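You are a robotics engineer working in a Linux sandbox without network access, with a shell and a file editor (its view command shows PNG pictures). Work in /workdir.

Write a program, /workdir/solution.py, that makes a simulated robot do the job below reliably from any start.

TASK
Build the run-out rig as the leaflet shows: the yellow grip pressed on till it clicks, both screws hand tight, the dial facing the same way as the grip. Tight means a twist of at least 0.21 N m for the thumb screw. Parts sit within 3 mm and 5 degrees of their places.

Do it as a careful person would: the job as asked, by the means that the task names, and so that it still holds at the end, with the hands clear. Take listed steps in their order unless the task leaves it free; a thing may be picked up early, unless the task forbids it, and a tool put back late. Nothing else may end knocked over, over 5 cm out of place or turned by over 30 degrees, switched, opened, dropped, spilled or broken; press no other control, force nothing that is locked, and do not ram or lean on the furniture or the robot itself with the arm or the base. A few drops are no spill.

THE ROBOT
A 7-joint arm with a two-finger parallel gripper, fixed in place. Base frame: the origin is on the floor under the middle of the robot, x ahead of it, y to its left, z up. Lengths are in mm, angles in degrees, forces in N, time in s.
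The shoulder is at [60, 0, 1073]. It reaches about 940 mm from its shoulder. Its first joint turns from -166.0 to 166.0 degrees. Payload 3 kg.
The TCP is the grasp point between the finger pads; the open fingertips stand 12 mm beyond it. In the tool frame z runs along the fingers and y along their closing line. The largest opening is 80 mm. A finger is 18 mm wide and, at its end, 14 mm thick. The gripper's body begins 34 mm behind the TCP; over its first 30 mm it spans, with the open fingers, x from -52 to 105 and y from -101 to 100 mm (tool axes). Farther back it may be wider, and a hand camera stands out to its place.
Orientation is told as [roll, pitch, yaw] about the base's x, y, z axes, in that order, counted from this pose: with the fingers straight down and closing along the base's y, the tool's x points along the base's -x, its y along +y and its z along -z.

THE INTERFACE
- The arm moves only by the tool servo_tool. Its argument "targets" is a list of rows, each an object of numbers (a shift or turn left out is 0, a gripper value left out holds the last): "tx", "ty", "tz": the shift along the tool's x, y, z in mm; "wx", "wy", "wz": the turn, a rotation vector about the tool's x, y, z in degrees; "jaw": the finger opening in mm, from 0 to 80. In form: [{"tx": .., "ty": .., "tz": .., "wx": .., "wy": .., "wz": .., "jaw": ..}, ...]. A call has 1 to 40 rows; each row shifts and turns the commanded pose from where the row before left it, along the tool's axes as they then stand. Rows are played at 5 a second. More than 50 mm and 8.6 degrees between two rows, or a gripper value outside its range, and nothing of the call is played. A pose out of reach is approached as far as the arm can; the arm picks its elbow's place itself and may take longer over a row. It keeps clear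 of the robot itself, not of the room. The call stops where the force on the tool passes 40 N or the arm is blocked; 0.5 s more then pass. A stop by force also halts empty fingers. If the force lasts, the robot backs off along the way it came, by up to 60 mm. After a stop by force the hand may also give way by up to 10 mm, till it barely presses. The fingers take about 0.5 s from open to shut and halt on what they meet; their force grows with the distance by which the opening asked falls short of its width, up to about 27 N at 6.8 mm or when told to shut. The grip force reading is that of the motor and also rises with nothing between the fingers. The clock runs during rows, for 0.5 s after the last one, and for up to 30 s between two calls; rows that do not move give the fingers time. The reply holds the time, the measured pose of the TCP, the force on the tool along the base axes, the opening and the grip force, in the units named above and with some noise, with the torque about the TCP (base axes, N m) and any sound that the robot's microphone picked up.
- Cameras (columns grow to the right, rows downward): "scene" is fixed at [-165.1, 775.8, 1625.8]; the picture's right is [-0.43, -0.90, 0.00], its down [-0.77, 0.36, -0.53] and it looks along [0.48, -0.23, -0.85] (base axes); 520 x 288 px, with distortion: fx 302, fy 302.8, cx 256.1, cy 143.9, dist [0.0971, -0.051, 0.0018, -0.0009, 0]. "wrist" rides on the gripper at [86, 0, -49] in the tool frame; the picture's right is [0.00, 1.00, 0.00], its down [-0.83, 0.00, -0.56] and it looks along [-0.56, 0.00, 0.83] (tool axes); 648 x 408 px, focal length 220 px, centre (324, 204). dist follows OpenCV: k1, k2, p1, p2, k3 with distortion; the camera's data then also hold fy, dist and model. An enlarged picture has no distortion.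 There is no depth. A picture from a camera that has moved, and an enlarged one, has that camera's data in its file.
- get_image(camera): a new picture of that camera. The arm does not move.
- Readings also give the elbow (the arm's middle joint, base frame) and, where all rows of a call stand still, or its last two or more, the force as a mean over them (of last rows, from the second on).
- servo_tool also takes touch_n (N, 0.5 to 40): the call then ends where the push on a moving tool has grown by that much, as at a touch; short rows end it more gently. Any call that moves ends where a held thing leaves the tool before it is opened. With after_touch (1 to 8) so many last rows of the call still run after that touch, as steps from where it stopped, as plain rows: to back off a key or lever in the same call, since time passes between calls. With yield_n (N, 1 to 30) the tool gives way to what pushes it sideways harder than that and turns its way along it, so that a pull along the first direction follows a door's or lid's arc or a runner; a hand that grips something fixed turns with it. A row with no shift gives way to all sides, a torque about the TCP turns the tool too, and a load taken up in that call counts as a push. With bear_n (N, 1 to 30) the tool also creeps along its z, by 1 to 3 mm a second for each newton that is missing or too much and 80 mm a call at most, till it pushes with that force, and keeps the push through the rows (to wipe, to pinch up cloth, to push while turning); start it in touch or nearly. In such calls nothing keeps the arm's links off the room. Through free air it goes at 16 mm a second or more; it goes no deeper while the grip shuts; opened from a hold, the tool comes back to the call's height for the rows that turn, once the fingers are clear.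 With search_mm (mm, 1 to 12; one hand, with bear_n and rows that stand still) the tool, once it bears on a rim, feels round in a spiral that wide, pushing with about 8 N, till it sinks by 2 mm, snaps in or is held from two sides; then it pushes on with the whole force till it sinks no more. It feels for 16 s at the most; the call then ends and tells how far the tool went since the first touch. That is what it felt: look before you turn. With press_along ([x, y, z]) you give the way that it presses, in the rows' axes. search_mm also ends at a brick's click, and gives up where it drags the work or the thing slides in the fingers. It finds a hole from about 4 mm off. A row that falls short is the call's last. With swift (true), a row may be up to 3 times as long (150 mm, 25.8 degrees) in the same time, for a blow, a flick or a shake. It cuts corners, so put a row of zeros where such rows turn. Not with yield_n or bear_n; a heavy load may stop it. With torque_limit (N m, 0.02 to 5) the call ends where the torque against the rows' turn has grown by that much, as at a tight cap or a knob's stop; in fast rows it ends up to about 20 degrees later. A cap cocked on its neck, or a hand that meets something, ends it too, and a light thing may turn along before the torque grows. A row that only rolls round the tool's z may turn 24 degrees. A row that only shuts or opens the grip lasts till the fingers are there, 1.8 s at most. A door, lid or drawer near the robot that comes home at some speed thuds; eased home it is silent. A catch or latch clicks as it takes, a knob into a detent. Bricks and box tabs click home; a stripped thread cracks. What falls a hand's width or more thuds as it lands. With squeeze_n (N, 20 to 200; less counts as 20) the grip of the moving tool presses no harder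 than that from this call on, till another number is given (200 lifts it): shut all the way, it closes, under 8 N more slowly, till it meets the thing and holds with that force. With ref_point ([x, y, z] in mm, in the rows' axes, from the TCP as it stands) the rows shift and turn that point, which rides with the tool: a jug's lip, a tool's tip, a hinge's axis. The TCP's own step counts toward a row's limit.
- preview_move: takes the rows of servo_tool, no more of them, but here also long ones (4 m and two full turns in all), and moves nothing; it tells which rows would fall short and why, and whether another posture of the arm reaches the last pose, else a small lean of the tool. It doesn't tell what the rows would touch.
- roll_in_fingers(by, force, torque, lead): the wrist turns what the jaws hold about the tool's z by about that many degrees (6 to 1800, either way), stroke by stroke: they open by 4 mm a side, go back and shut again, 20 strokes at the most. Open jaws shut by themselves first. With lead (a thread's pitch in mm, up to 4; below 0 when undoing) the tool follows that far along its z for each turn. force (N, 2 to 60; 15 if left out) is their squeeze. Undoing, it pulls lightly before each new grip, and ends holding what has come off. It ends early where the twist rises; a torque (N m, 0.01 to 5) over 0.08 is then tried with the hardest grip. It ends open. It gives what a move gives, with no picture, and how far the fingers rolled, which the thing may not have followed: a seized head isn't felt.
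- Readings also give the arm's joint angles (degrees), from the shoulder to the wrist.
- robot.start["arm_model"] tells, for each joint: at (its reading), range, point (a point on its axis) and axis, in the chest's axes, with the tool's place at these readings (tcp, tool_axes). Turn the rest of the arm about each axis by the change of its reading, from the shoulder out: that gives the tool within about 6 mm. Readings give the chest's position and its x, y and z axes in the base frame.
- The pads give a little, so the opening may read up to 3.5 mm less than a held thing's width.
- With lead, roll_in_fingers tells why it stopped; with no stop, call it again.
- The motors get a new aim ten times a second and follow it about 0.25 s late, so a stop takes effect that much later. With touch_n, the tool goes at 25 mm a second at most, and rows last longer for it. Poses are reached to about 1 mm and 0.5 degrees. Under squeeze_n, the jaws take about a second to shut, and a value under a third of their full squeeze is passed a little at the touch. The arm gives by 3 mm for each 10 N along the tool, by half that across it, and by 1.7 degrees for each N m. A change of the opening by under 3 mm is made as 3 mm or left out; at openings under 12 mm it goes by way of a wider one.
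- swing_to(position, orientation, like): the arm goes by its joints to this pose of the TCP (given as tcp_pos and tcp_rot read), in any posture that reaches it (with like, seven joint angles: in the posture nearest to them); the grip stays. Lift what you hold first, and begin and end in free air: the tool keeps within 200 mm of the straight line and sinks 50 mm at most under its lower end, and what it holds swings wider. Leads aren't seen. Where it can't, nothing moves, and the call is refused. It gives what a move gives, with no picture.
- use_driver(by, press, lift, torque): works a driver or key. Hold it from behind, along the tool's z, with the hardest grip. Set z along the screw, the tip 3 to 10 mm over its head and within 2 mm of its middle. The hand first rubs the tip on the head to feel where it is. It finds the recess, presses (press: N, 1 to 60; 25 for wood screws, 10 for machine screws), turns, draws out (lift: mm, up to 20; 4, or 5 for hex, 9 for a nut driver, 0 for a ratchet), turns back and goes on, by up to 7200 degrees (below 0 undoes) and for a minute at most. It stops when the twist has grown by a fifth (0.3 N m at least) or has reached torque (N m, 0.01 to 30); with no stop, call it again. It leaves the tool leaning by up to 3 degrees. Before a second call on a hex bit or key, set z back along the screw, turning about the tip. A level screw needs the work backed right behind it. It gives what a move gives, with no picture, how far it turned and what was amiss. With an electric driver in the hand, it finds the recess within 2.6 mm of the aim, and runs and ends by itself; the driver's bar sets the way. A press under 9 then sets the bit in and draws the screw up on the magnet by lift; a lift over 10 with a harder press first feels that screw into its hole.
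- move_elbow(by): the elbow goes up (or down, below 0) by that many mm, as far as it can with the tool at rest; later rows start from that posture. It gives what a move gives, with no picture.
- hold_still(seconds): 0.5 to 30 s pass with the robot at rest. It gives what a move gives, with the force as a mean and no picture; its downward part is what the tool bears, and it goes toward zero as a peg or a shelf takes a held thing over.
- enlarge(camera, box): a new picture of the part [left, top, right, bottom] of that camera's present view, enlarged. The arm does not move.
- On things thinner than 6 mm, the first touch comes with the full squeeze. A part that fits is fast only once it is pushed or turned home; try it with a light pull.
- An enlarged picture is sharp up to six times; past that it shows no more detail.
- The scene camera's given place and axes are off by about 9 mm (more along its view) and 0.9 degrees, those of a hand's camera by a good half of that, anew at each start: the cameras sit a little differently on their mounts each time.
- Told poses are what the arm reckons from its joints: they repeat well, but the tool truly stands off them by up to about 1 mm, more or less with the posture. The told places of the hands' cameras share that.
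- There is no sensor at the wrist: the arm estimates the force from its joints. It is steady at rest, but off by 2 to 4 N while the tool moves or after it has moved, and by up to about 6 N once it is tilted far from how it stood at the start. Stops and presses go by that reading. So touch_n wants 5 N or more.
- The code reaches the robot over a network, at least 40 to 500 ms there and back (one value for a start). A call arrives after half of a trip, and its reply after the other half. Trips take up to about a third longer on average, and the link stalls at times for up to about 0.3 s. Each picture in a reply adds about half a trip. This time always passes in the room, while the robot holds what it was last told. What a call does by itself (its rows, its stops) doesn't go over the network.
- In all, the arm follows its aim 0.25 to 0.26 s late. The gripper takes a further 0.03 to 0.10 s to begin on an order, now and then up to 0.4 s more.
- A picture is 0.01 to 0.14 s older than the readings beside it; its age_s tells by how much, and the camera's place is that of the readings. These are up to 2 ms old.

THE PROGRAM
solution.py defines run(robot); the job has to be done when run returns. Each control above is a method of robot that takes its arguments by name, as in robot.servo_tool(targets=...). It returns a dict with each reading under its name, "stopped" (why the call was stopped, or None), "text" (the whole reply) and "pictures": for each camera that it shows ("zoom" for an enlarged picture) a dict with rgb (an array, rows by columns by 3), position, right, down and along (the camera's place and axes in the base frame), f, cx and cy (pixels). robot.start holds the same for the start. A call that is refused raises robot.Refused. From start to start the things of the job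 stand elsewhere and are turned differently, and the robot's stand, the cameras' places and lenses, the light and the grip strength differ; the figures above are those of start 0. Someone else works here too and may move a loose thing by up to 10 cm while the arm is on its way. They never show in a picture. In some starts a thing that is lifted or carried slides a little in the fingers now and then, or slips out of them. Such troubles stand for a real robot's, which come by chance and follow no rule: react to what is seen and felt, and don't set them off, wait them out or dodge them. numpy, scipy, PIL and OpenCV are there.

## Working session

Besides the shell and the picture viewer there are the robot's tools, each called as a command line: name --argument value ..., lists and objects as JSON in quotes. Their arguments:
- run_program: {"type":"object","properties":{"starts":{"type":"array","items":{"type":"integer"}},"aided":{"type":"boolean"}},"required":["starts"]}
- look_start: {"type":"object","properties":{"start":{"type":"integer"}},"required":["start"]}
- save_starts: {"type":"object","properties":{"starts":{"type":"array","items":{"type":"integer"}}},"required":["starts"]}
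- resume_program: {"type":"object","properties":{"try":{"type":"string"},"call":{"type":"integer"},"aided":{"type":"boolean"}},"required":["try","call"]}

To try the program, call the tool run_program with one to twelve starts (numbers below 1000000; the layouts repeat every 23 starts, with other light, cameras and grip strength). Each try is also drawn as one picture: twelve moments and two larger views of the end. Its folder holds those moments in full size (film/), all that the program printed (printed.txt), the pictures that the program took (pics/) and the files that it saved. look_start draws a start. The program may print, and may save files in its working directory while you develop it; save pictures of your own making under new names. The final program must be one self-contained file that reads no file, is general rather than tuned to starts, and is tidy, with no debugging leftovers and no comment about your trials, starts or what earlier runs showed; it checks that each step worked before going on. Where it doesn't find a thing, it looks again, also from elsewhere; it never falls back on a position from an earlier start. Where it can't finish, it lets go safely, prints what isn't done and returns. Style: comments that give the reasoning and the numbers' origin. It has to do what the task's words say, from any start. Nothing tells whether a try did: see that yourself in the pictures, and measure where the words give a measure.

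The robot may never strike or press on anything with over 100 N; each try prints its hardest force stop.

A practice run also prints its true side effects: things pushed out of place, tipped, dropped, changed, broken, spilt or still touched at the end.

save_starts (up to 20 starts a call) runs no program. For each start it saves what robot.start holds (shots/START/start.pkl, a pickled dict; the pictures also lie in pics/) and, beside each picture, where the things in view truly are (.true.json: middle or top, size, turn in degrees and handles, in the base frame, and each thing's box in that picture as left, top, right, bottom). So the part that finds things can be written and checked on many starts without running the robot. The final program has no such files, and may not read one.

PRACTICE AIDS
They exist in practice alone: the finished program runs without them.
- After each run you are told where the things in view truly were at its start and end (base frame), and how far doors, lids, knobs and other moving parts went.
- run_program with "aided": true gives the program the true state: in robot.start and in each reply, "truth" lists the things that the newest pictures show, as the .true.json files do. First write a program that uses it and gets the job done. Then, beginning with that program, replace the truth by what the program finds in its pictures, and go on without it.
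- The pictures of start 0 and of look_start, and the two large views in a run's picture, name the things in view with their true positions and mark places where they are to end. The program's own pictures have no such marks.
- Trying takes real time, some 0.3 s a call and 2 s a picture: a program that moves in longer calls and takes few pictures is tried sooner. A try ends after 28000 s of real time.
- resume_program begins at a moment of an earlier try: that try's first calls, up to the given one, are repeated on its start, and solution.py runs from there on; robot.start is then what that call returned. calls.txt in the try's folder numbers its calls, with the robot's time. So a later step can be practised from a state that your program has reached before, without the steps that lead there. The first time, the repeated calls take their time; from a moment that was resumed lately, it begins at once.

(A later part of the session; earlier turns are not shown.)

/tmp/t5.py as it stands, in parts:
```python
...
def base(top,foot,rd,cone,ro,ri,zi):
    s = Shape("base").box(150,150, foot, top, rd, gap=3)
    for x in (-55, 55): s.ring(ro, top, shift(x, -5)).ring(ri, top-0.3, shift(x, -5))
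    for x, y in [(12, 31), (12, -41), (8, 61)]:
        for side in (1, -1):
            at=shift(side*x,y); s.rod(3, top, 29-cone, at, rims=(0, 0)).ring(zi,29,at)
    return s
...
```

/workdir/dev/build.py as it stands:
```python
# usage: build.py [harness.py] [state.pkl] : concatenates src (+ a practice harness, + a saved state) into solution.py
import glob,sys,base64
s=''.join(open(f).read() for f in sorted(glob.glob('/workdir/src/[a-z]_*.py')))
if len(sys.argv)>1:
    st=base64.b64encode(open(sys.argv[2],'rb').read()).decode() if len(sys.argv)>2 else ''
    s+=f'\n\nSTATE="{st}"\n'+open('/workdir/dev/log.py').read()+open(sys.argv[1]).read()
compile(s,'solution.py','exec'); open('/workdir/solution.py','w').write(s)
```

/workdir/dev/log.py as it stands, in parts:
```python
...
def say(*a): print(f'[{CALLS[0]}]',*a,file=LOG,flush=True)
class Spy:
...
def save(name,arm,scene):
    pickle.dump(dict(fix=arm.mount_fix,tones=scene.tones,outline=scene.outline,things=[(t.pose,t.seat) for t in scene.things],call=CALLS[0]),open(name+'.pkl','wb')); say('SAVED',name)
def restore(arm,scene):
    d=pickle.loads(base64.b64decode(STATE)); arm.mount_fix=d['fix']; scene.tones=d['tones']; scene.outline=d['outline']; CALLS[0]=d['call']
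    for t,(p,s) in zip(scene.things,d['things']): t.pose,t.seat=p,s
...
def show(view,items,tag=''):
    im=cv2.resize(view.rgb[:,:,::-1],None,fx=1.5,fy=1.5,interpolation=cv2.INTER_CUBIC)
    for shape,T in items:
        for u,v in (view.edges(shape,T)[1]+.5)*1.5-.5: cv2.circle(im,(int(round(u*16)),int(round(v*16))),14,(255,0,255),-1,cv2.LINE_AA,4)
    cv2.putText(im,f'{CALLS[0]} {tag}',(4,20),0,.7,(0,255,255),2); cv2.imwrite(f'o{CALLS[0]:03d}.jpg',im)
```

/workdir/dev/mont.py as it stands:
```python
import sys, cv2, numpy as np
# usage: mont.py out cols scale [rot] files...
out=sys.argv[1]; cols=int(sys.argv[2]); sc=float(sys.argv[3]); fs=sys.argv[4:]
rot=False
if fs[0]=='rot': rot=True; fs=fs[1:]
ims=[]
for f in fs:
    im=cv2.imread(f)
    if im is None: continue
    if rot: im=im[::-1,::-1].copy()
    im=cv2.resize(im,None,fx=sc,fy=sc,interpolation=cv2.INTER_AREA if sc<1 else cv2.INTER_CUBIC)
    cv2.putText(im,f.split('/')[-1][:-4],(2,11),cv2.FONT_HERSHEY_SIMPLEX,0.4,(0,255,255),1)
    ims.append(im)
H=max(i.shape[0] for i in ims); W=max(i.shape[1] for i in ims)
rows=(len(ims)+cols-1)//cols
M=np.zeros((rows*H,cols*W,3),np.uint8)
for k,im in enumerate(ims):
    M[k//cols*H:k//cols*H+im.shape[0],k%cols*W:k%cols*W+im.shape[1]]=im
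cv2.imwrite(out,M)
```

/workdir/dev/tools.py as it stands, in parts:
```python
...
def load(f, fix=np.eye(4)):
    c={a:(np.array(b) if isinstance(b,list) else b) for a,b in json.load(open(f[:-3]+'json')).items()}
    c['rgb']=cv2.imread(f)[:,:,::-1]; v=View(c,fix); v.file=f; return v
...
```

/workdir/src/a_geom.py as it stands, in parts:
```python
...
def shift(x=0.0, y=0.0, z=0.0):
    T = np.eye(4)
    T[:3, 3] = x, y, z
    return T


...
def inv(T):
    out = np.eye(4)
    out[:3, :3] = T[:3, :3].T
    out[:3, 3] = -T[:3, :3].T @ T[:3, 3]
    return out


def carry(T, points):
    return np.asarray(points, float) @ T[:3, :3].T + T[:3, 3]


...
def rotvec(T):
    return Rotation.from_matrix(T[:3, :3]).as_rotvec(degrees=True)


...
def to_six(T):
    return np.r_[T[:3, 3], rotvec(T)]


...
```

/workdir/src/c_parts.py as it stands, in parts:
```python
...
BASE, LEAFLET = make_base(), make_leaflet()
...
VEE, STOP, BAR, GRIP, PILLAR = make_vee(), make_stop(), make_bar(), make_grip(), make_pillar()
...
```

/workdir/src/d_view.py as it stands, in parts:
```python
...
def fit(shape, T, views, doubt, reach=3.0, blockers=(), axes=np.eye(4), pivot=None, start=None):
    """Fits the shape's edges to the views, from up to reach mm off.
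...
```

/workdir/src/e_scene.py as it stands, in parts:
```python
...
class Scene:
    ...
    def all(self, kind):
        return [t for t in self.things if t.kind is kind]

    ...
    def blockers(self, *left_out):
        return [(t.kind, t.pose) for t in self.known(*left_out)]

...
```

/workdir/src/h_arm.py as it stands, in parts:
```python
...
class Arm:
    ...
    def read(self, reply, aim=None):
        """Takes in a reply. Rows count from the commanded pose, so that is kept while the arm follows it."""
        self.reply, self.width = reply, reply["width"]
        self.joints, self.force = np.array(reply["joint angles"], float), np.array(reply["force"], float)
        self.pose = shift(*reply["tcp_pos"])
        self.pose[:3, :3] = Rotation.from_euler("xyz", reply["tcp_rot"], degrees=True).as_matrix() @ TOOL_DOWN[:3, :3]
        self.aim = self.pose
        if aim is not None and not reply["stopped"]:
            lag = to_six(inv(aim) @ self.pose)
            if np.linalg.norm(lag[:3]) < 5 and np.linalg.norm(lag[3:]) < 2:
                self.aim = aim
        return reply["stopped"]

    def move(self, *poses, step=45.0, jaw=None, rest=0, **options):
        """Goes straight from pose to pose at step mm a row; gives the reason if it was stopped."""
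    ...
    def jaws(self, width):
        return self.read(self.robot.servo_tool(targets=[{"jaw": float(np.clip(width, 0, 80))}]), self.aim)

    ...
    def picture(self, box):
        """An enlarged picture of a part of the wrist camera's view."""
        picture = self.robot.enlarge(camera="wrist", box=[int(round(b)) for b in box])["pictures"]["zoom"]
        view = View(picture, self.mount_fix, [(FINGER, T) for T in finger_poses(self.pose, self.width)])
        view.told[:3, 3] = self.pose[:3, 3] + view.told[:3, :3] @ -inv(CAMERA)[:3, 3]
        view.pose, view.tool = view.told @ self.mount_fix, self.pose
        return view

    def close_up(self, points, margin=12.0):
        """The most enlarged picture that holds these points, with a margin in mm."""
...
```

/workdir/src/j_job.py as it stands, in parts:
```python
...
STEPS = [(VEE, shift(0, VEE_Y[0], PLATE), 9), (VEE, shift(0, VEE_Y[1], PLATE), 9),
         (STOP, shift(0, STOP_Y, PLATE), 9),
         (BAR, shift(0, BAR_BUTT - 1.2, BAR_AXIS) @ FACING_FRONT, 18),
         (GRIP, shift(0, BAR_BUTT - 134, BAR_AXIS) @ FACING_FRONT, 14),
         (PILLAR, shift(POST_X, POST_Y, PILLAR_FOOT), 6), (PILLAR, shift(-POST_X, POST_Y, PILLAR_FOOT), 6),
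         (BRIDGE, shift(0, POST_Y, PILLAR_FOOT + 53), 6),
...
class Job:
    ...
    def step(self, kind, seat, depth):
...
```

View /workdir/pics/m.png

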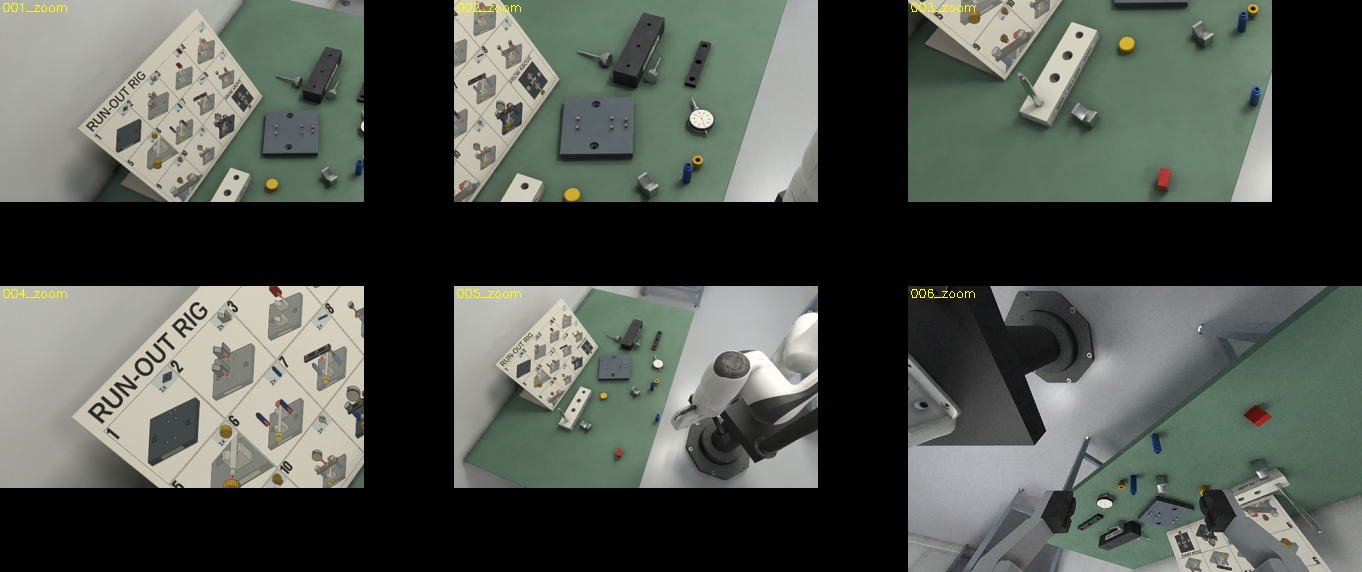

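```bash
cd /workdir; ls runs/004_start3/pics/*.png | wc -l; python3 dev/mont.py pics/m.png 4 0.5 runs/004_start3/pics/*_zoom.png
```

```text
12
```

View /workdir/pics/m.png

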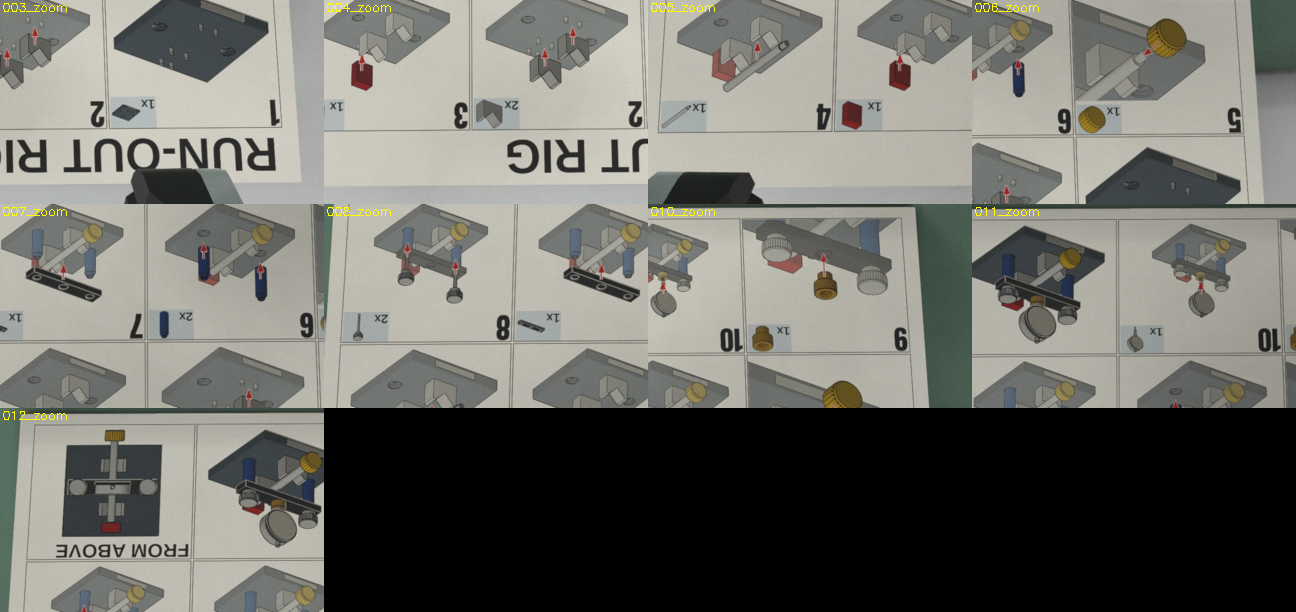

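```bash
cd /workdir; cat > dev/h1.py <<'EOF'
def run(robot):
    job=Job(Spy(robot)); restore(job.arm,job.scene); arm=job.arm
    B=job.base.pose; way=B[:3,1]; tool=shift(*(17*way))@arm.pose
    stop=job.scene.all(STOP)[0]; bar=job.scene.all(BAR)[0]
    def look():
        view=arm.close_up(carry(B,BASE.corners),15); items=[]
        for t,d in ((job.base,[3,3,.3,.1,.1,2]),(stop,[3,3,3,8,8,8]),(bar,[2,4,2,2,2,2])):
            r=fit(t.kind,t.pose,[view],d,3,job.scene.blockers(t)); items.append((t.kind,r.pose))
            say('  ',t.kind.name,r.support,to_six(inv(B)@r.pose@inv(t.pose)@B@shift(*carry(inv(B),t.middle)))[:3]-carry(inv(B),t.middle),rotvec(inv(B)@r.pose@inv(t.pose)@B))
        show(view,items)
    look()
    for d in (2,-3,-6,-8,-10,-12,-14,-16,-18,-20,-22):
        st=arm.move(shift(*(-d*way))@tool,step=1.5,rest=2); say('e',d,(arm.pose-tool)[:3,3]@B[:3,:3],'F',arm.force@B[:3,:3],rotvec(inv(tool)@arm.pose))
        if d in(-6,-10,-14,-18): look()
        if st or -arm.force@way>32 or 'click' in arm.reply['text']: break
    look()
    say(arm.reply['text']); say(list(arm.reply))
    arm.move(shift(*(1*way))@tool,step=2,rest=2); say('e',d,(arm.pose-tool)[:3,3]@B[:3,:3],'F',arm.force@B[:3,:3])
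    arm.jaws(48); arm.move(shift(z=70)@arm.aim,step=12); arm.jaws(80); look()
EOF
python3 dev/build.py dev/h1.py runs/014_start5/pre.pkl
```

```text
(no output)
```

resume_program --try "014_start5" --call 106

```text
start 5: the program ran to its end; ended at 220 s after 22 calls; force stops 0; side effects: none; picture: runs/015_start5/film.png
truly, at the start (base frame, mm): rig base middle [500.0, 183.0, 754.0], turned 178.0 degrees; vee block middle [510.0, 384.0, 756.0], turned 168.0 degrees; vee block middle [572.0, 341.0, 756.0], turned 80.0 degrees; end stop middle [741.0, 254.0, 759.0], turned 128.0 degrees; test bar middle [722.0, 491.0, 818.0], turned -108.0 degrees; bridge pillar middle [592.0, 468.0, 769.0], turned -16.0 degrees; bridge pillar middle [489.0, 532.0, 769.0], turned -44.0 degrees; gauge bridge middle [450.0, -157.0, 746.0], turned -75.0 degrees; brass bush middle [372.0, 460.0, 751.0], turned 28.0 degrees; dial gauge middle [676.0, 148.0, 750.0], turned -66.0 degrees; turning grip middle [668.0, 233.0, 749.0], turned 168.0 degrees; thumb screw middle [473.0, 13.0, 749.0], turned 28.0 degrees; thumb screw middle [580.0, -278.0, 749.0], turned -97.0 degrees; pillar block middle [700.0, 420.0, 755.0], turned -108.0 degrees
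truly, at the end (base frame, mm): rig base middle [500.0, 183.0, 754.0], turned 178.0 degrees; vee block middle [499.0, 152.0, 776.0], turned 178.0 degrees; vee block middle [502.0, 224.0, 776.0], turned 178.0 degrees; end stop middle [497.0, 109.0, 780.0], turned 178.0 degrees; test bar middle [501.0, 200.0, 786.0], turned -2.0 degrees; gauge bridge middle [450.0, -157.0, 746.0], turned -75.0 degrees; brass bush middle [372.0, 460.0, 751.0], turned 28.0 degrees; dial gauge middle [676.0, 148.0, 750.0], turned -66.0 degrees; turning grip middle [504.0, 269.0, 786.0], turned 178.0 degrees; thumb screw middle [473.0, 13.0, 749.0], turned 28.0 degrees; thumb screw middle [580.0, -278.0, 749.0], turned -97.0 degrees; pillar block middle [699.0, 420.0, 755.0], turned -108.0 degrees; leaflet middle [902.0, 148.0, 873.0], turned -83.0 degrees; dial block middle [637.0, -115.0, 761.0], turned -90.0 degrees
```

```bash
cd /workdir; cut -c1-330 runs/015_start5/log.txt; python3 dev/mont.py pics/m.png 3 0.5 runs/015_start5/o*.jpg
```

```text
[107]    base 0.846643 [-1.   0.4 -0.7] [-0.  -0.1 -0.1]
[107]    end stop 0.0 [ 0.  0. -0.] [ 0. -0.  0.]
[107]    test bar 0.60357445 [-0.7 -0.1 -0.3] [-1.4 -0.   0.4]
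[108]     servo_tool 12 {} t 197.0 p [505.1, 283.9, 787.4] F [1.7, 0.1, 0.2] w 29.1 mean force: [1.64, 0.25, 0.14]
[108] e 2 [ 0.1 -2.8  0.2] F [-1.7 -0.2  0.2] [ 0.1 -0.  -0. ]
[109]     servo_tool 6 {} t 198.8 p [505.2, 279.5, 787.9] F [1.1, 4.3, -1.4] w 29.1 mean force: [0.85, 4.08, -1.28]
[109]       lag [ 0.  -0.1 -1.6  0.  -0.1  0. ] q [ 57.  52. -13.  92. -28.  89. -29.]
[109] e -3 [-0.2  1.6  0.7] F [-0.9 -4.3 -1.4] [ 0.  -0.1  0. ]
[110]     servo_tool 4 {} t 200.2 p [505.1, 278.6, 788.0] F [1.0, 7.2, -1.4] w 29.1 mean force: [1.07, 7.32, -1.29]
[110]       lag [-0.8 -0.1 -3.5  0.1 -0.2  0. ] q [ 57.  52. -13.  92. -28.  89. -29.]
[110] e -6 [-0.1  2.5  0.8] F [-0.7 -7.2 -1.4] [ 0.1 -0.2  0. ]
[111]    base 0.8648183 [-1.1  0.3 -0.8] [-0.  -0.1 -0.1]
[111]    end stop 0.14814815 [ 0.5  0.1 -0. ] [-0.1  0.4  0.3]
[111]    test bar 0.60964054 [-1.  -0.5  0. ] [-1.1  0.  -0.3]
[112]     servo_tool 4 {} t 201.8 p [504.4, 278.0, 788.3] F [2.4, 8.6, -0.8] w 29.1 mean force: [2.24, 8.8, -0.88]
[112]       lag [-1.2  0.6 -4.9  0.2 -0.2  0. ] q [ 57.  52. -13.  92. -28.  89. -29.]
[112] e -8 [0.6 3.1 1.1] F [-2.1 -8.7 -0.8] [ 0.2 -0.2  0. ]
[113]     servo_tool 7 {} t 203.8 p [504.6, 275.1, 788.1] F [0.5, 17.3, 0.0] w 29.1 mean force: [0.4, 18.01, 0.15]|heard: snap
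[113]       lag [-0.9  0.3 -4.   0.1 -0.2  0. ] q [ 57.  52. -13.  93. -29.  88. -29.]
[113] e -10 [0.3 6.  0.9] F [  0.1 -17.3   0. ] [ 0.1 -0.2  0. ]
[114]    base 0.84800607 [-1.2  0.  -0.8] [-0.  -0.1 -0.2]
[114]    end stop 0.14814815 [ 0.5  0.  -0. ] [-0.   0.6  0.4]
[114]    test bar 0.65248513 [-1.2 -0.1  0.5] [0.1 0.  0.9]
[115]     servo_tool 4 {} t 205.4 p [504.7, 273.1, 788.1] F [0.5, 15.7, 1.0] w 29.1 mean force: [0.4, 16.46, 0.87]
[115]       lag [-0.9  0.1 -4.   0.2 -0.1  0. ] q [ 57.  51. -13.  94. -29.  88. -29.]
[115] e -12 [0.1 8.  0.9] F [  0.1 -15.7   1. ] [ 0.2 -0.1  0. ]
[116]     servo_tool 4 {} t 206.8 p [505.4, 266.2, 787.1] F [1.9, 7.3, 0.4] w 29.1 mean force: [1.83, 9.69, 0.54]
[116] e -14 [-0.8 14.9 -0.1] F [-1.6 -7.4  0.4] [0.1 0.2 0. ]
[117]    base 0.8911028 [-0.9 -0.1 -0.7] [-0.  -0.  -0.2]
[117]    end stop 0.1724138 [-0.7  0.  -0. ] [-0.1 -1.6 -0.5]
[117]    test bar 0.7212847 [ 1.1  0.3 -1.2] [-0.5 -0.  -0.3]
[118]     servo_tool 4 {} t 208.4 p [504.8, 262.0, 787.0] F [1.8, 4.1, 0.4] w 29.1 mean force: [1.75, 4.69, 0.28]
[118]       lag [ 1.2 -0.4  2.9  0.2  0.3 -0. ] q [ 57.  51. -14.  95. -29.  87. -28.]
[118] e -16 [-0.4 19.1 -0.2] F [-1.7 -4.2  0.4] [ 0.2  0.3 -0. ]
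[119]     servo_tool 4 {} t 209.8 p [504.4, 258.9, 786.0] F [1.8, 1.0, 0.0] w 29.1 mean force: [1.53, 0.76, -0.79]
[119]       lag [ 0.8 -0.1  4.3 -0.   0.1 -0. ] q [ 56.  50. -14.  96. -29.  87. -28.]
[119] e -18 [-0.1 22.2 -1.2] F [-1.8 -1.1  0. ] [-0.   0.1 -0. ]
[120]    base 0.8442623 [-0.9 -0.1 -0.5] [-0.1 -0.  -0. ]
[120]    end stop 0.20835193 [ 0.9 -0.  -0. ] [0.  2.1 0.6]
[120]    test bar 0.65550506 [-1.1  0.1  0.1] [0.1 0.  0.2]
[121]     servo_tool 4 {} t 211.4 p [504.3, 257.6, 786.1] F [-0.7, 3.1, 1.0] w 29.1 mean force: [-0.48, 3.05, 0.78]
[121]       lag [ 0.6 -0.   3.6 -0.2  0.3 -0. ] q [ 56.  51. -14.  96. -29.  87. -28.]
[121] e -20 [-0.  23.5 -1.1] F [ 0.8 -3.1  1. ] [-0.2  0.3 -0. ]
[122]     servo_tool 4 {} t 212.8 p [503.9, 255.3, 786.1] F [-0.5, 1.8, 1.7] w 29.1 mean force: [-0.39, 1.77, 1.57]
[122]       lag [ 0.7  0.3  3.9 -0.1  0.3 -0.1] q [ 56.  50. -14.  96. -30.  87. -28.]
[122] e -22 [ 0.3 25.8 -1.1] F [ 0.6 -1.8  1.7] [-0.1  0.3 -0.1]
[123]    base 0.8387978 [-0.6 -0.3 -0.6] [-0.1 -0.  -0.1]
[123]    end stop 0.21040352 [-0.6  0.  -0. ] [-0.1 -2.1 -0.5]
[123]    test bar 0.6457289 [-0.9  0.6 -0.4] [-0.6 -0.   0.2]
[123] clock: 212.8
tcp_pos: [503.9, 255.3, 786.1]
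tcp_rot: [-0.4, 64.1, 87.2]
force: [-0.5, 1.8, 1.7]
mean force: [-0.39, 1.77, 1.57]
torque: [0.38, 0.27, -0.06]
width: 29.1
grasp_force: 36.1
joint angles: [56.3, 50.3, -13.7, 96.4, -29.5, 86.6, -28.4]
elbow: [240.0, 234.1, 1213.0]
joints allow a turn about the tool's z of: [190.0, -190.0]
chest position: [0.0, 0.1, 1072.9]
chest axes: [[1.0, 0.0, 0.0001], [0.0, 1.0, 0.0], [-0.0001, 0.0, 1.0]]
[123] ['stopped', 'text', 'clock', 'tcp_pos', 'tcp_rot', 'force', 'mean force', 'torque', 'width', 'grasp_force', 'joint angles', 'elbow', "joints allow a turn about the tool's z of", 'chest position', 'chest axes', 'pictures']
[124]     servo_tool 13 {} t 216.2 p [505.3, 276.4, 786.2] F [2.1, -0.7, -1.5] w 29.1 mean force: [2.09, -0.68, -1.41]
[124]       lag [ 0.7 -0.4  3.8 -0.1  0.2 -0.1] q [ 57.  52. -13.  92. -29.  89. -29.]
[124] e -22 [-0.4  4.7 -1. ] F [-2.1  0.6 -1.5]
[125]     servo_tool 1 {} t 217.2 p [505.3, 276.5, 786.3] F [2.2, -1.0, -0.4] w 48.1 mean force: [2.21, -0.91, -0.63]
[125]       lag [ 0.8 -0.4  3.6 -0.   0.2 -0.1] q [ 57.  52. -13.  92. -29.  89. -29.]
[126]     servo_tool 6 {} t 219.0 p [505.6, 276.0, 856.2] F [1.4, -0.6, -1.0] w 48.1 
[126]       lag [ 0.9 -0.7  4.1 -0.   0.1 -0.1] q [ 58.  44. -15.  96. -29.  93. -32.]
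[127]     servo_tool 1 {} t 220.0 p [505.9, 276.2, 856.9] F [1.6, -0.5, -0.9] w 80.0 mean force: [1.6, -0.48, -0.85]
[127]       lag [ 1.4 -1.   3.6 -0.   0.2 -0.1] q [ 58.  44. -15.  96. -29.  93. -32.]
[128]    base 0.7589278 [-0.4 -0.4 -0.7] [-0.  -0.  -0.1]
[128]    end stop 0.38159987 [-0.  -0.3 -0.4] [ 1.4 -2.8 -2.7]
[128]    test bar 0.4396779 [-0.5 -0.4 -0.4] [-0.3  0.  -0.3]
```

View /workdir/pics/m.png

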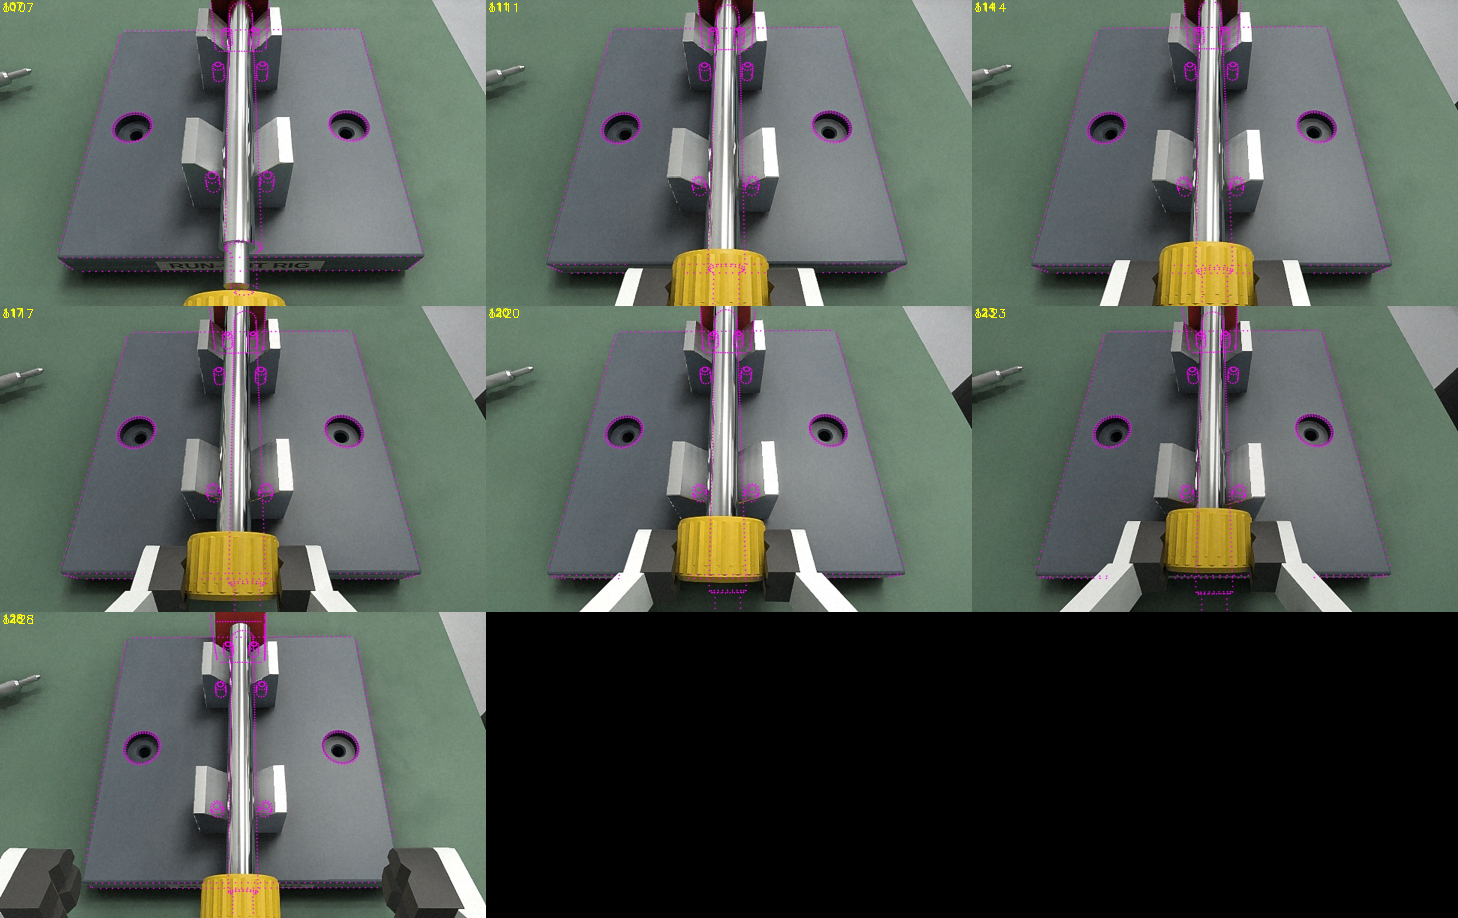

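```bash
cd /workdir; sed -i 's/if np.linalg.norm(lag\[:3\]) < 5 and np.linalg.norm(lag\[3:\]) < 2:/if np.linalg.norm(lag[:3]) < 5 + 0.7 * np.linalg.norm(self.force) and np.linalg.norm(lag[3:]) < 2:/' src/h_arm.py; cat > dev/h1.py <<'EOF'
def run(robot):
    job=Job(Spy(robot)); restore(job.arm,job.scene); arm=job.arm
    B=job.base.pose; way=B[:3,1]; tool=shift(*(17*way))@arm.pose
    stop=job.scene.all(STOP)[0]; bar=job.scene.all(BAR)[0]
    def look():
        view=arm.picture([160,0,488,206]); items=[]
        for t,d in ((job.base,[3,3,.3,.1,.1,2]),(stop,[3,3,3,8,8,8]),(bar,[2,4,2,2,2,2])):
            r=fit(t.kind,t.pose,[view],d,3,job.scene.blockers(t)); items.append((t.kind,r.pose))
            say('  ',t.kind.name,r.support,to_six(inv(B)@r.pose@inv(t.pose)@B@shift(*carry(inv(B),t.middle)))[:3]-carry(inv(B),t.middle),rotvec(inv(B)@r.pose@inv(t.pose)@B))
        show(view,items)
    for d in (2,-2,-4,-5,-6,-7,-8,-9,-10,-11,-12,-13,-14,-15):
        st=arm.move(shift(*(-d*way))@tool,step=1.5,rest=1); say('e',d,(arm.pose-tool)[:3,3]@B[:3,:3],'F',arm.force@B[:3,:3],rotvec(inv(tool)@arm.pose))
        if st or -arm.force@way>32 or 'snap' in arm.reply['text']: break
    look()
    say(list(arm.reply))
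    for d in (-3,0,2):
        arm.move(shift(*(-d*way))@tool,step=2,rest=1); say('e',d,(arm.pose-tool)[:3,3]@B[:3,:3],'F',arm.force@B[:3,:3])
    arm.jaws(48); arm.move(shift(z=70)@arm.aim,step=12); arm.jaws(80); look()
    thing=job.scene.all(GRIP)[0]; thing.pose=B@STEPS[4][1]; thing.seat=STEPS[4][1]
    save('step4',arm,job.scene)
    for k in (5,6,7):
        job.step(*STEPS[k]); save(f'step{k}',job.arm,job.scene)
EOF
python3 dev/build.py dev/h1.py runs/014_start5/pre.pkl
```

```text
(no output)
```

resume_program --try "014_start5" --call 106

```text
start 5: the program ran to its end; ended at 290 s after 66 calls; force stops 0; side effects: none; picture: runs/016_start5/film.png
truly, at the start (base frame, mm): rig base middle [500.0, 183.0, 754.0], turned 178.0 degrees; vee block middle [510.0, 384.0, 756.0], turned 168.0 degrees; vee block middle [572.0, 341.0, 756.0], turned 80.0 degrees; end stop middle [741.0, 254.0, 759.0], turned 128.0 degrees; test bar middle [722.0, 491.0, 818.0], turned -108.0 degrees; bridge pillar middle [592.0, 468.0, 769.0], turned -16.0 degrees; bridge pillar middle [489.0, 532.0, 769.0], turned -44.0 degrees; gauge bridge middle [450.0, -157.0, 746.0], turned -75.0 degrees; brass bush middle [372.0, 460.0, 751.0], turned 28.0 degrees; dial gauge middle [676.0, 148.0, 750.0], turned -66.0 degrees; turning grip middle [668.0, 233.0, 749.0], turned 168.0 degrees; thumb screw middle [473.0, 13.0, 749.0], turned 28.0 degrees; thumb screw middle [580.0, -278.0, 749.0], turned -97.0 degrees; pillar block middle [700.0, 420.0, 755.0], turned -108.0 degrees
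truly, at the end (base frame, mm): rig base middle [500.0, 183.0, 754.0], turned 178.0 degrees; vee block middle [499.0, 152.0, 776.0], turned 178.0 degrees; vee block middle [502.0, 224.0, 776.0], turned 177.0 degrees; end stop middle [497.0, 122.0, 779.0], turned 178.0 degrees; test bar middle [501.0, 207.0, 786.0], turned -3.0 degrees; bridge pillar middle [555.0, 185.0, 783.0], turned 10.0 degrees; bridge pillar middle [445.0, 190.0, 783.0], turned -154.0 degrees; gauge bridge middle [501.0, 188.0, 812.0], turned 177.0 degrees; brass bush middle [372.0, 460.0, 751.0], turned 28.0 degrees; dial gauge middle [676.0, 148.0, 750.0], turned -66.0 degrees; turning grip middle [504.0, 277.0, 786.0], turned 178.0 degrees; thumb screw middle [473.0, 13.0, 749.0], turned 28.0 degrees; thumb screw middle [580.0, -278.0, 749.0], turned -97.0 degrees; pillar block middle [699.0, 420.0, 755.0], turned -108.0 degrees; dial block middle [637.0, -115.0, 761.0], turned -90.0 degrees; leaflet middle [902.0, 148.0, 873.0], turned -83.0 degrees
```

```bash
cd /workdir; cut -c1-230 runs/016_start5/log.txt | head -60; grep SAVED runs/016_start5/log.txt
```

```text
[107]     servo_tool 11 {} t 196.6 p [505.3, 284.0, 787.5] F [0.6, 1.7, 0.1] w 29.1 
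[107] e 2 [-0.1 -2.9  0.3] F [-0.5 -1.7  0.1] [0. 0. 0.]
[108]     servo_tool 4 {} t 197.9 p [504.9, 279.8, 787.7] F [1.4, 3.2, -0.2] w 29.1 
[108] e -2 [0.2 1.3 0.5] F [-1.3 -3.2 -0.2] [0. 0. 0.]
[109]     servo_tool 3 {} t 199.1 p [504.9, 279.4, 787.8] F [1.0, 5.6, -0.6] w 29.1 
[109]       lag [-0.5  0.2 -2.3  0.  -0.1  0. ] q [ 57.  52. -13.  92. -28.  89. -29.]
[109] e -4 [0.1 1.7 0.6] F [-0.8 -5.6 -0.6] [ 0.  -0.1  0. ]
[110]     servo_tool 2 {} t 200.1 p [504.8, 279.1, 788.0] F [1.0, 6.1, -0.6] w 29.1 
[110]       lag [-0.6  0.2 -3.   0.  -0.1  0. ] q [ 57.  52. -13.  92. -28.  89. -29.]
[110] e -5 [0.2 2.  0.8] F [-0.8 -6.1 -0.6] [ 0.  -0.1  0. ]
[111]     servo_tool 2 {} t 201.1 p [504.6, 278.8, 788.2] F [1.4, 7.8, -1.0] w 29.1 
[111]       lag [-0.7  0.4 -3.7  0.1 -0.1  0. ] q [ 57.  52. -13.  92. -28.  89. -29.]
[111] e -6 [0.4 2.3 1. ] F [-1.1 -7.8 -1. ] [ 0.1 -0.1  0. ]
[112]     servo_tool 2 {} t 202.1 p [504.6, 278.5, 787.5] F [1.9, 8.9, -0.2] w 29.1 
[112]       lag [-1.7  0.4 -4.1  0.1 -0.2  0. ] q [ 57.  52. -13.  92. -28.  89. -29.]
[112] e -7 [0.4 2.6 0.3] F [-1.6 -9.  -0.2] [ 0.1 -0.2  0. ]
[113]     servo_tool 2 {} t 203.1 p [504.9, 278.1, 787.9] F [1.4, 9.4, -0.3] w 29.1 
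[113]       lag [-1.6  0.1 -4.8  0.2 -0.2 -0. ] q [ 57.  52. -13.  92. -28.  89. -29.]
[113] e -8 [0.1 3.  0.7] F [-1.1 -9.4 -0.3] [ 0.2 -0.2 -0. ]
[114]     servo_tool 2 {} t 204.1 p [504.5, 277.5, 787.7] F [1.5, 10.9, 0.0] w 29.1 
[114]       lag [-1.9  0.5 -5.   0.2 -0.2 -0. ] q [ 57.  52. -13.  93. -28.  89. -29.]
[114] e -9 [0.5 3.6 0.5] F [ -1.1 -10.9   0. ] [ 0.2 -0.2 -0. ]
[115]     servo_tool 2 {} t 205.1 p [504.5, 277.0, 788.1] F [1.7, 11.7, -0.8] w 29.1 
[115]       lag [-1.8  0.5 -5.7  0.2 -0.2 -0. ] q [ 57.  52. -13.  93. -29.  88. -29.]
[115] e -10 [0.5 4.1 0.9] F [ -1.3 -11.8  -0.8] [ 0.2 -0.2 -0. ]
[116]     servo_tool 2 {} t 206.1 p [504.1, 275.6, 787.8] F [1.7, 12.1, -0.3] w 29.1 heard: snap
[116]       lag [-1.9  0.8 -5.2  0.1 -0.1  0. ] q [ 57.  52. -13.  93. -29.  89. -29.]
[116] e -11 [0.8 5.5 0.6] F [ -1.3 -12.2  -0.3] [ 0.1 -0.1  0. ]
[117]    base 0.7753623 [-0.7 -0.4 -0.5] [-0.  -0.   0.1]
[117]    end stop 0.6127379 [-0.1 -0.2 -1. ] [-1.8 -1.3 -3.1]
[117]    test bar 0.48348215 [-1.1 -3.9 -1.4] [-1.8 -0.  -0. ]
[117] ['stopped', 'text', 'clock', 'tcp_pos', 'tcp_rot', 'force', 'torque', 'width', 'grasp_force', 'joint angles', 'elbow', "joints allow a turn about the tool's z of", 'chest position', 'chest axes', 'heard', 'pictures']
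[118]     servo_tool 5 {} t 207.9 p [504.8, 278.2, 787.4] F [-0.5, -1.1, 0.3] w 29.1 
[118] e -3 [0.2 2.9 0.2] F [0.5 1.1 0.3]
[119]     servo_tool 3 {} t 209.1 p [505.2, 281.1, 787.4] F [-0.7, -0.7, 0.3] w 29.1 
[119] e 0 [-0.1  0.   0.2] F [0.7 0.7 0.3]
[120]     servo_tool 3 {} t 210.3 p [505.3, 284.1, 787.5] F [-0.7, -0.8, 1.5] w 29.1 
[120] e 2 [-0.1 -3.   0.3] F [0.7 0.8 1.5]
[121]     servo_tool 1 {} t 211.2 p [505.2, 284.1, 787.4] F [1.1, 0.2, 0.5] w 48.1 mean force: [0.83, -0.07, 0.7]
[122]     servo_tool 6 {} t 213.0 p [504.9, 283.6, 857.2] F [2.0, -0.4, 0.0] w 48.1 
[123]     servo_tool 1 {} t 214.0 p [505.0, 283.6, 857.2] F [1.9, -0.3, 0.1] w 80.0 mean force: [2.0, -0.28, 0.1]
[124]    base 0.55 [-1.2 -0.9 -0.1] [-0.  -0.  -0.1]
[124]    end stop 0.76724136 [ 0.8  0.8 -0.7] [ 1.2 -1.1 -1. ]
[124]    test bar 0.5368421 [-2.2 -0.2 -0.7] [-0.7 -0.  -2.7]
[124] SAVED step4
[125]     servo_tool 1 {} t 215.7 p [505.0, 283.7, 857.2] F [2.1, -0.3, 0.0] w 80.0 mean force: [2.01, -0.28, 0.14]
[126]     servo_tool 15 {} t 219.4 p [488.1, 534.2, 849.9] F [0.9, -0.4, -0.8] w 80.0 
[127] pick pillar cost 0.015207450307945174 tilt 0.2470906510270868 final True open [np.float64(36.0), np.float64(36.0)] support 0.8436853 [-0.1 -1.6 -0.2  0.  -0.   0. ]
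[128]     servo_tool 1 {} t 220.5 p [488.2, 534.1, 850.2] F [1.0, -0.4, -0.7] w 36.2 mean force: [1.02, -0.49, -0.7]
[129]     servo_tool 8 {'touch_n': 10} t 223.9 p [488.7, 532.7, 779.7] F [-0.4, 1.4, 1.9] w 36.2 
[130]     servo_tool 1 {} t 224.9 p [488.7, 532.7, 779.7] F [-0.4, 1.3, 1.9] w 17.5 mean force: [-0.42, 1.45, 1.93]
[130] gripped 17.5 36.1 [ 0.3  1.2  0.3  0.1 -0.  -0.1]
[131]     servo_tool 6 {} t 226.7 p [489.2, 532.6, 825.0] F [0.7, 0.7, -1.8] w 17.5 
[132]     servo_tool 19 {} t 231.2 p [444.9, 190.3, 830.3] F [0.4, -0.4, -0.3] w 17.5 
[133] held pillar 0.83017915 [ 0.1 -0.6 -0.   0.5  0.4  0. ] [0.83, 0.13, 0.48, 0.27, 0.79, 1.0]
[134] base 0.851535 290 [ 0.4  0.2 -0.3  0.   0.1 -0.1]
[135]     servo_tool 4 {'touch_n': 10} t 233.2 p [445.5, 190.6, 804.1] F [1.0, -0.2, 0.8] w 17.5 
[135] before [-0.4  0.1 -0.4  0.  -0.1 -0.1]
[136]     servo_tool 6 {'touch_n': 10} t 235.0 p [445.4, 190.7, 793.7] F [0.9, -0.4, 3.6] w 17.5 
[136]       lag [-0.2  0.2 -1.5  0.1 -0.  -0.1] q [ 49.  18. -18. 149.  21.  15.  43.]
[124] SAVED step4
[140] SAVED step5
[156] SAVED step6
[172] SAVED step7
```

```bash
cd /workdir; python3 - <<'EOF'
import json,glob
d={}
for f in glob.glob('shots/*/pics/*.true.json')+glob.glob('shots/*/*.true.json'):
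    j=json.load(open(f))
    for t in (j if isinstance(j,list) else j.get('things',[])):
        d.setdefault(t['name'],set()).add((tuple(t.get('size',[])),t['centre'][2] if 'centre' in t else None))
for k,v in d.items(): print(k,sorted(v)[:6])
print(t)
EOF
```

```text
rig base [((150.0, 150.0, 29.0), 754.0)]
vee block [((40.0, 22.0, 33.0), 756.0)]
end stop [((30.0, 16.0, 38.0), 759.0)]
test bar [((12.0, 12.0, 148.0), 818.0)]
bridge pillar [((18.0, 18.0, 59.0), 749.0), ((18.0, 18.0, 59.0), 769.0)]
gauge bridge [((140.0, 26.0, 12.0), 746.0)]
brass bush [((22.0, 22.0, 23.0), 751.0), ((22.0, 22.0, 23.0), 763.0)]
dial gauge [((56.0, 20.0, 106.0), 750.0)]
turning grip [((30.0, 30.0, 18.0), 749.0)]
thumb screw [((28.0, 28.0, 90.0), 749.0)]
dial block [((200.0, 56.0, 42.0), 761.0)]
leaflet [((420.0, 193.0, 265.0), 873.0)]
pillar block [((200.0, 56.0, 30.0), 755.0)]
{'name': 'thumb screw', 'centre': [786.0, 290.0, 749.0], 'size': [28.0, 28.0, 90.0], 'yaw': 81.0, 'tilt': 82, 'foot_top_z': [725.0, 773.0], 'box': [255, 64, 262, 83]}
```

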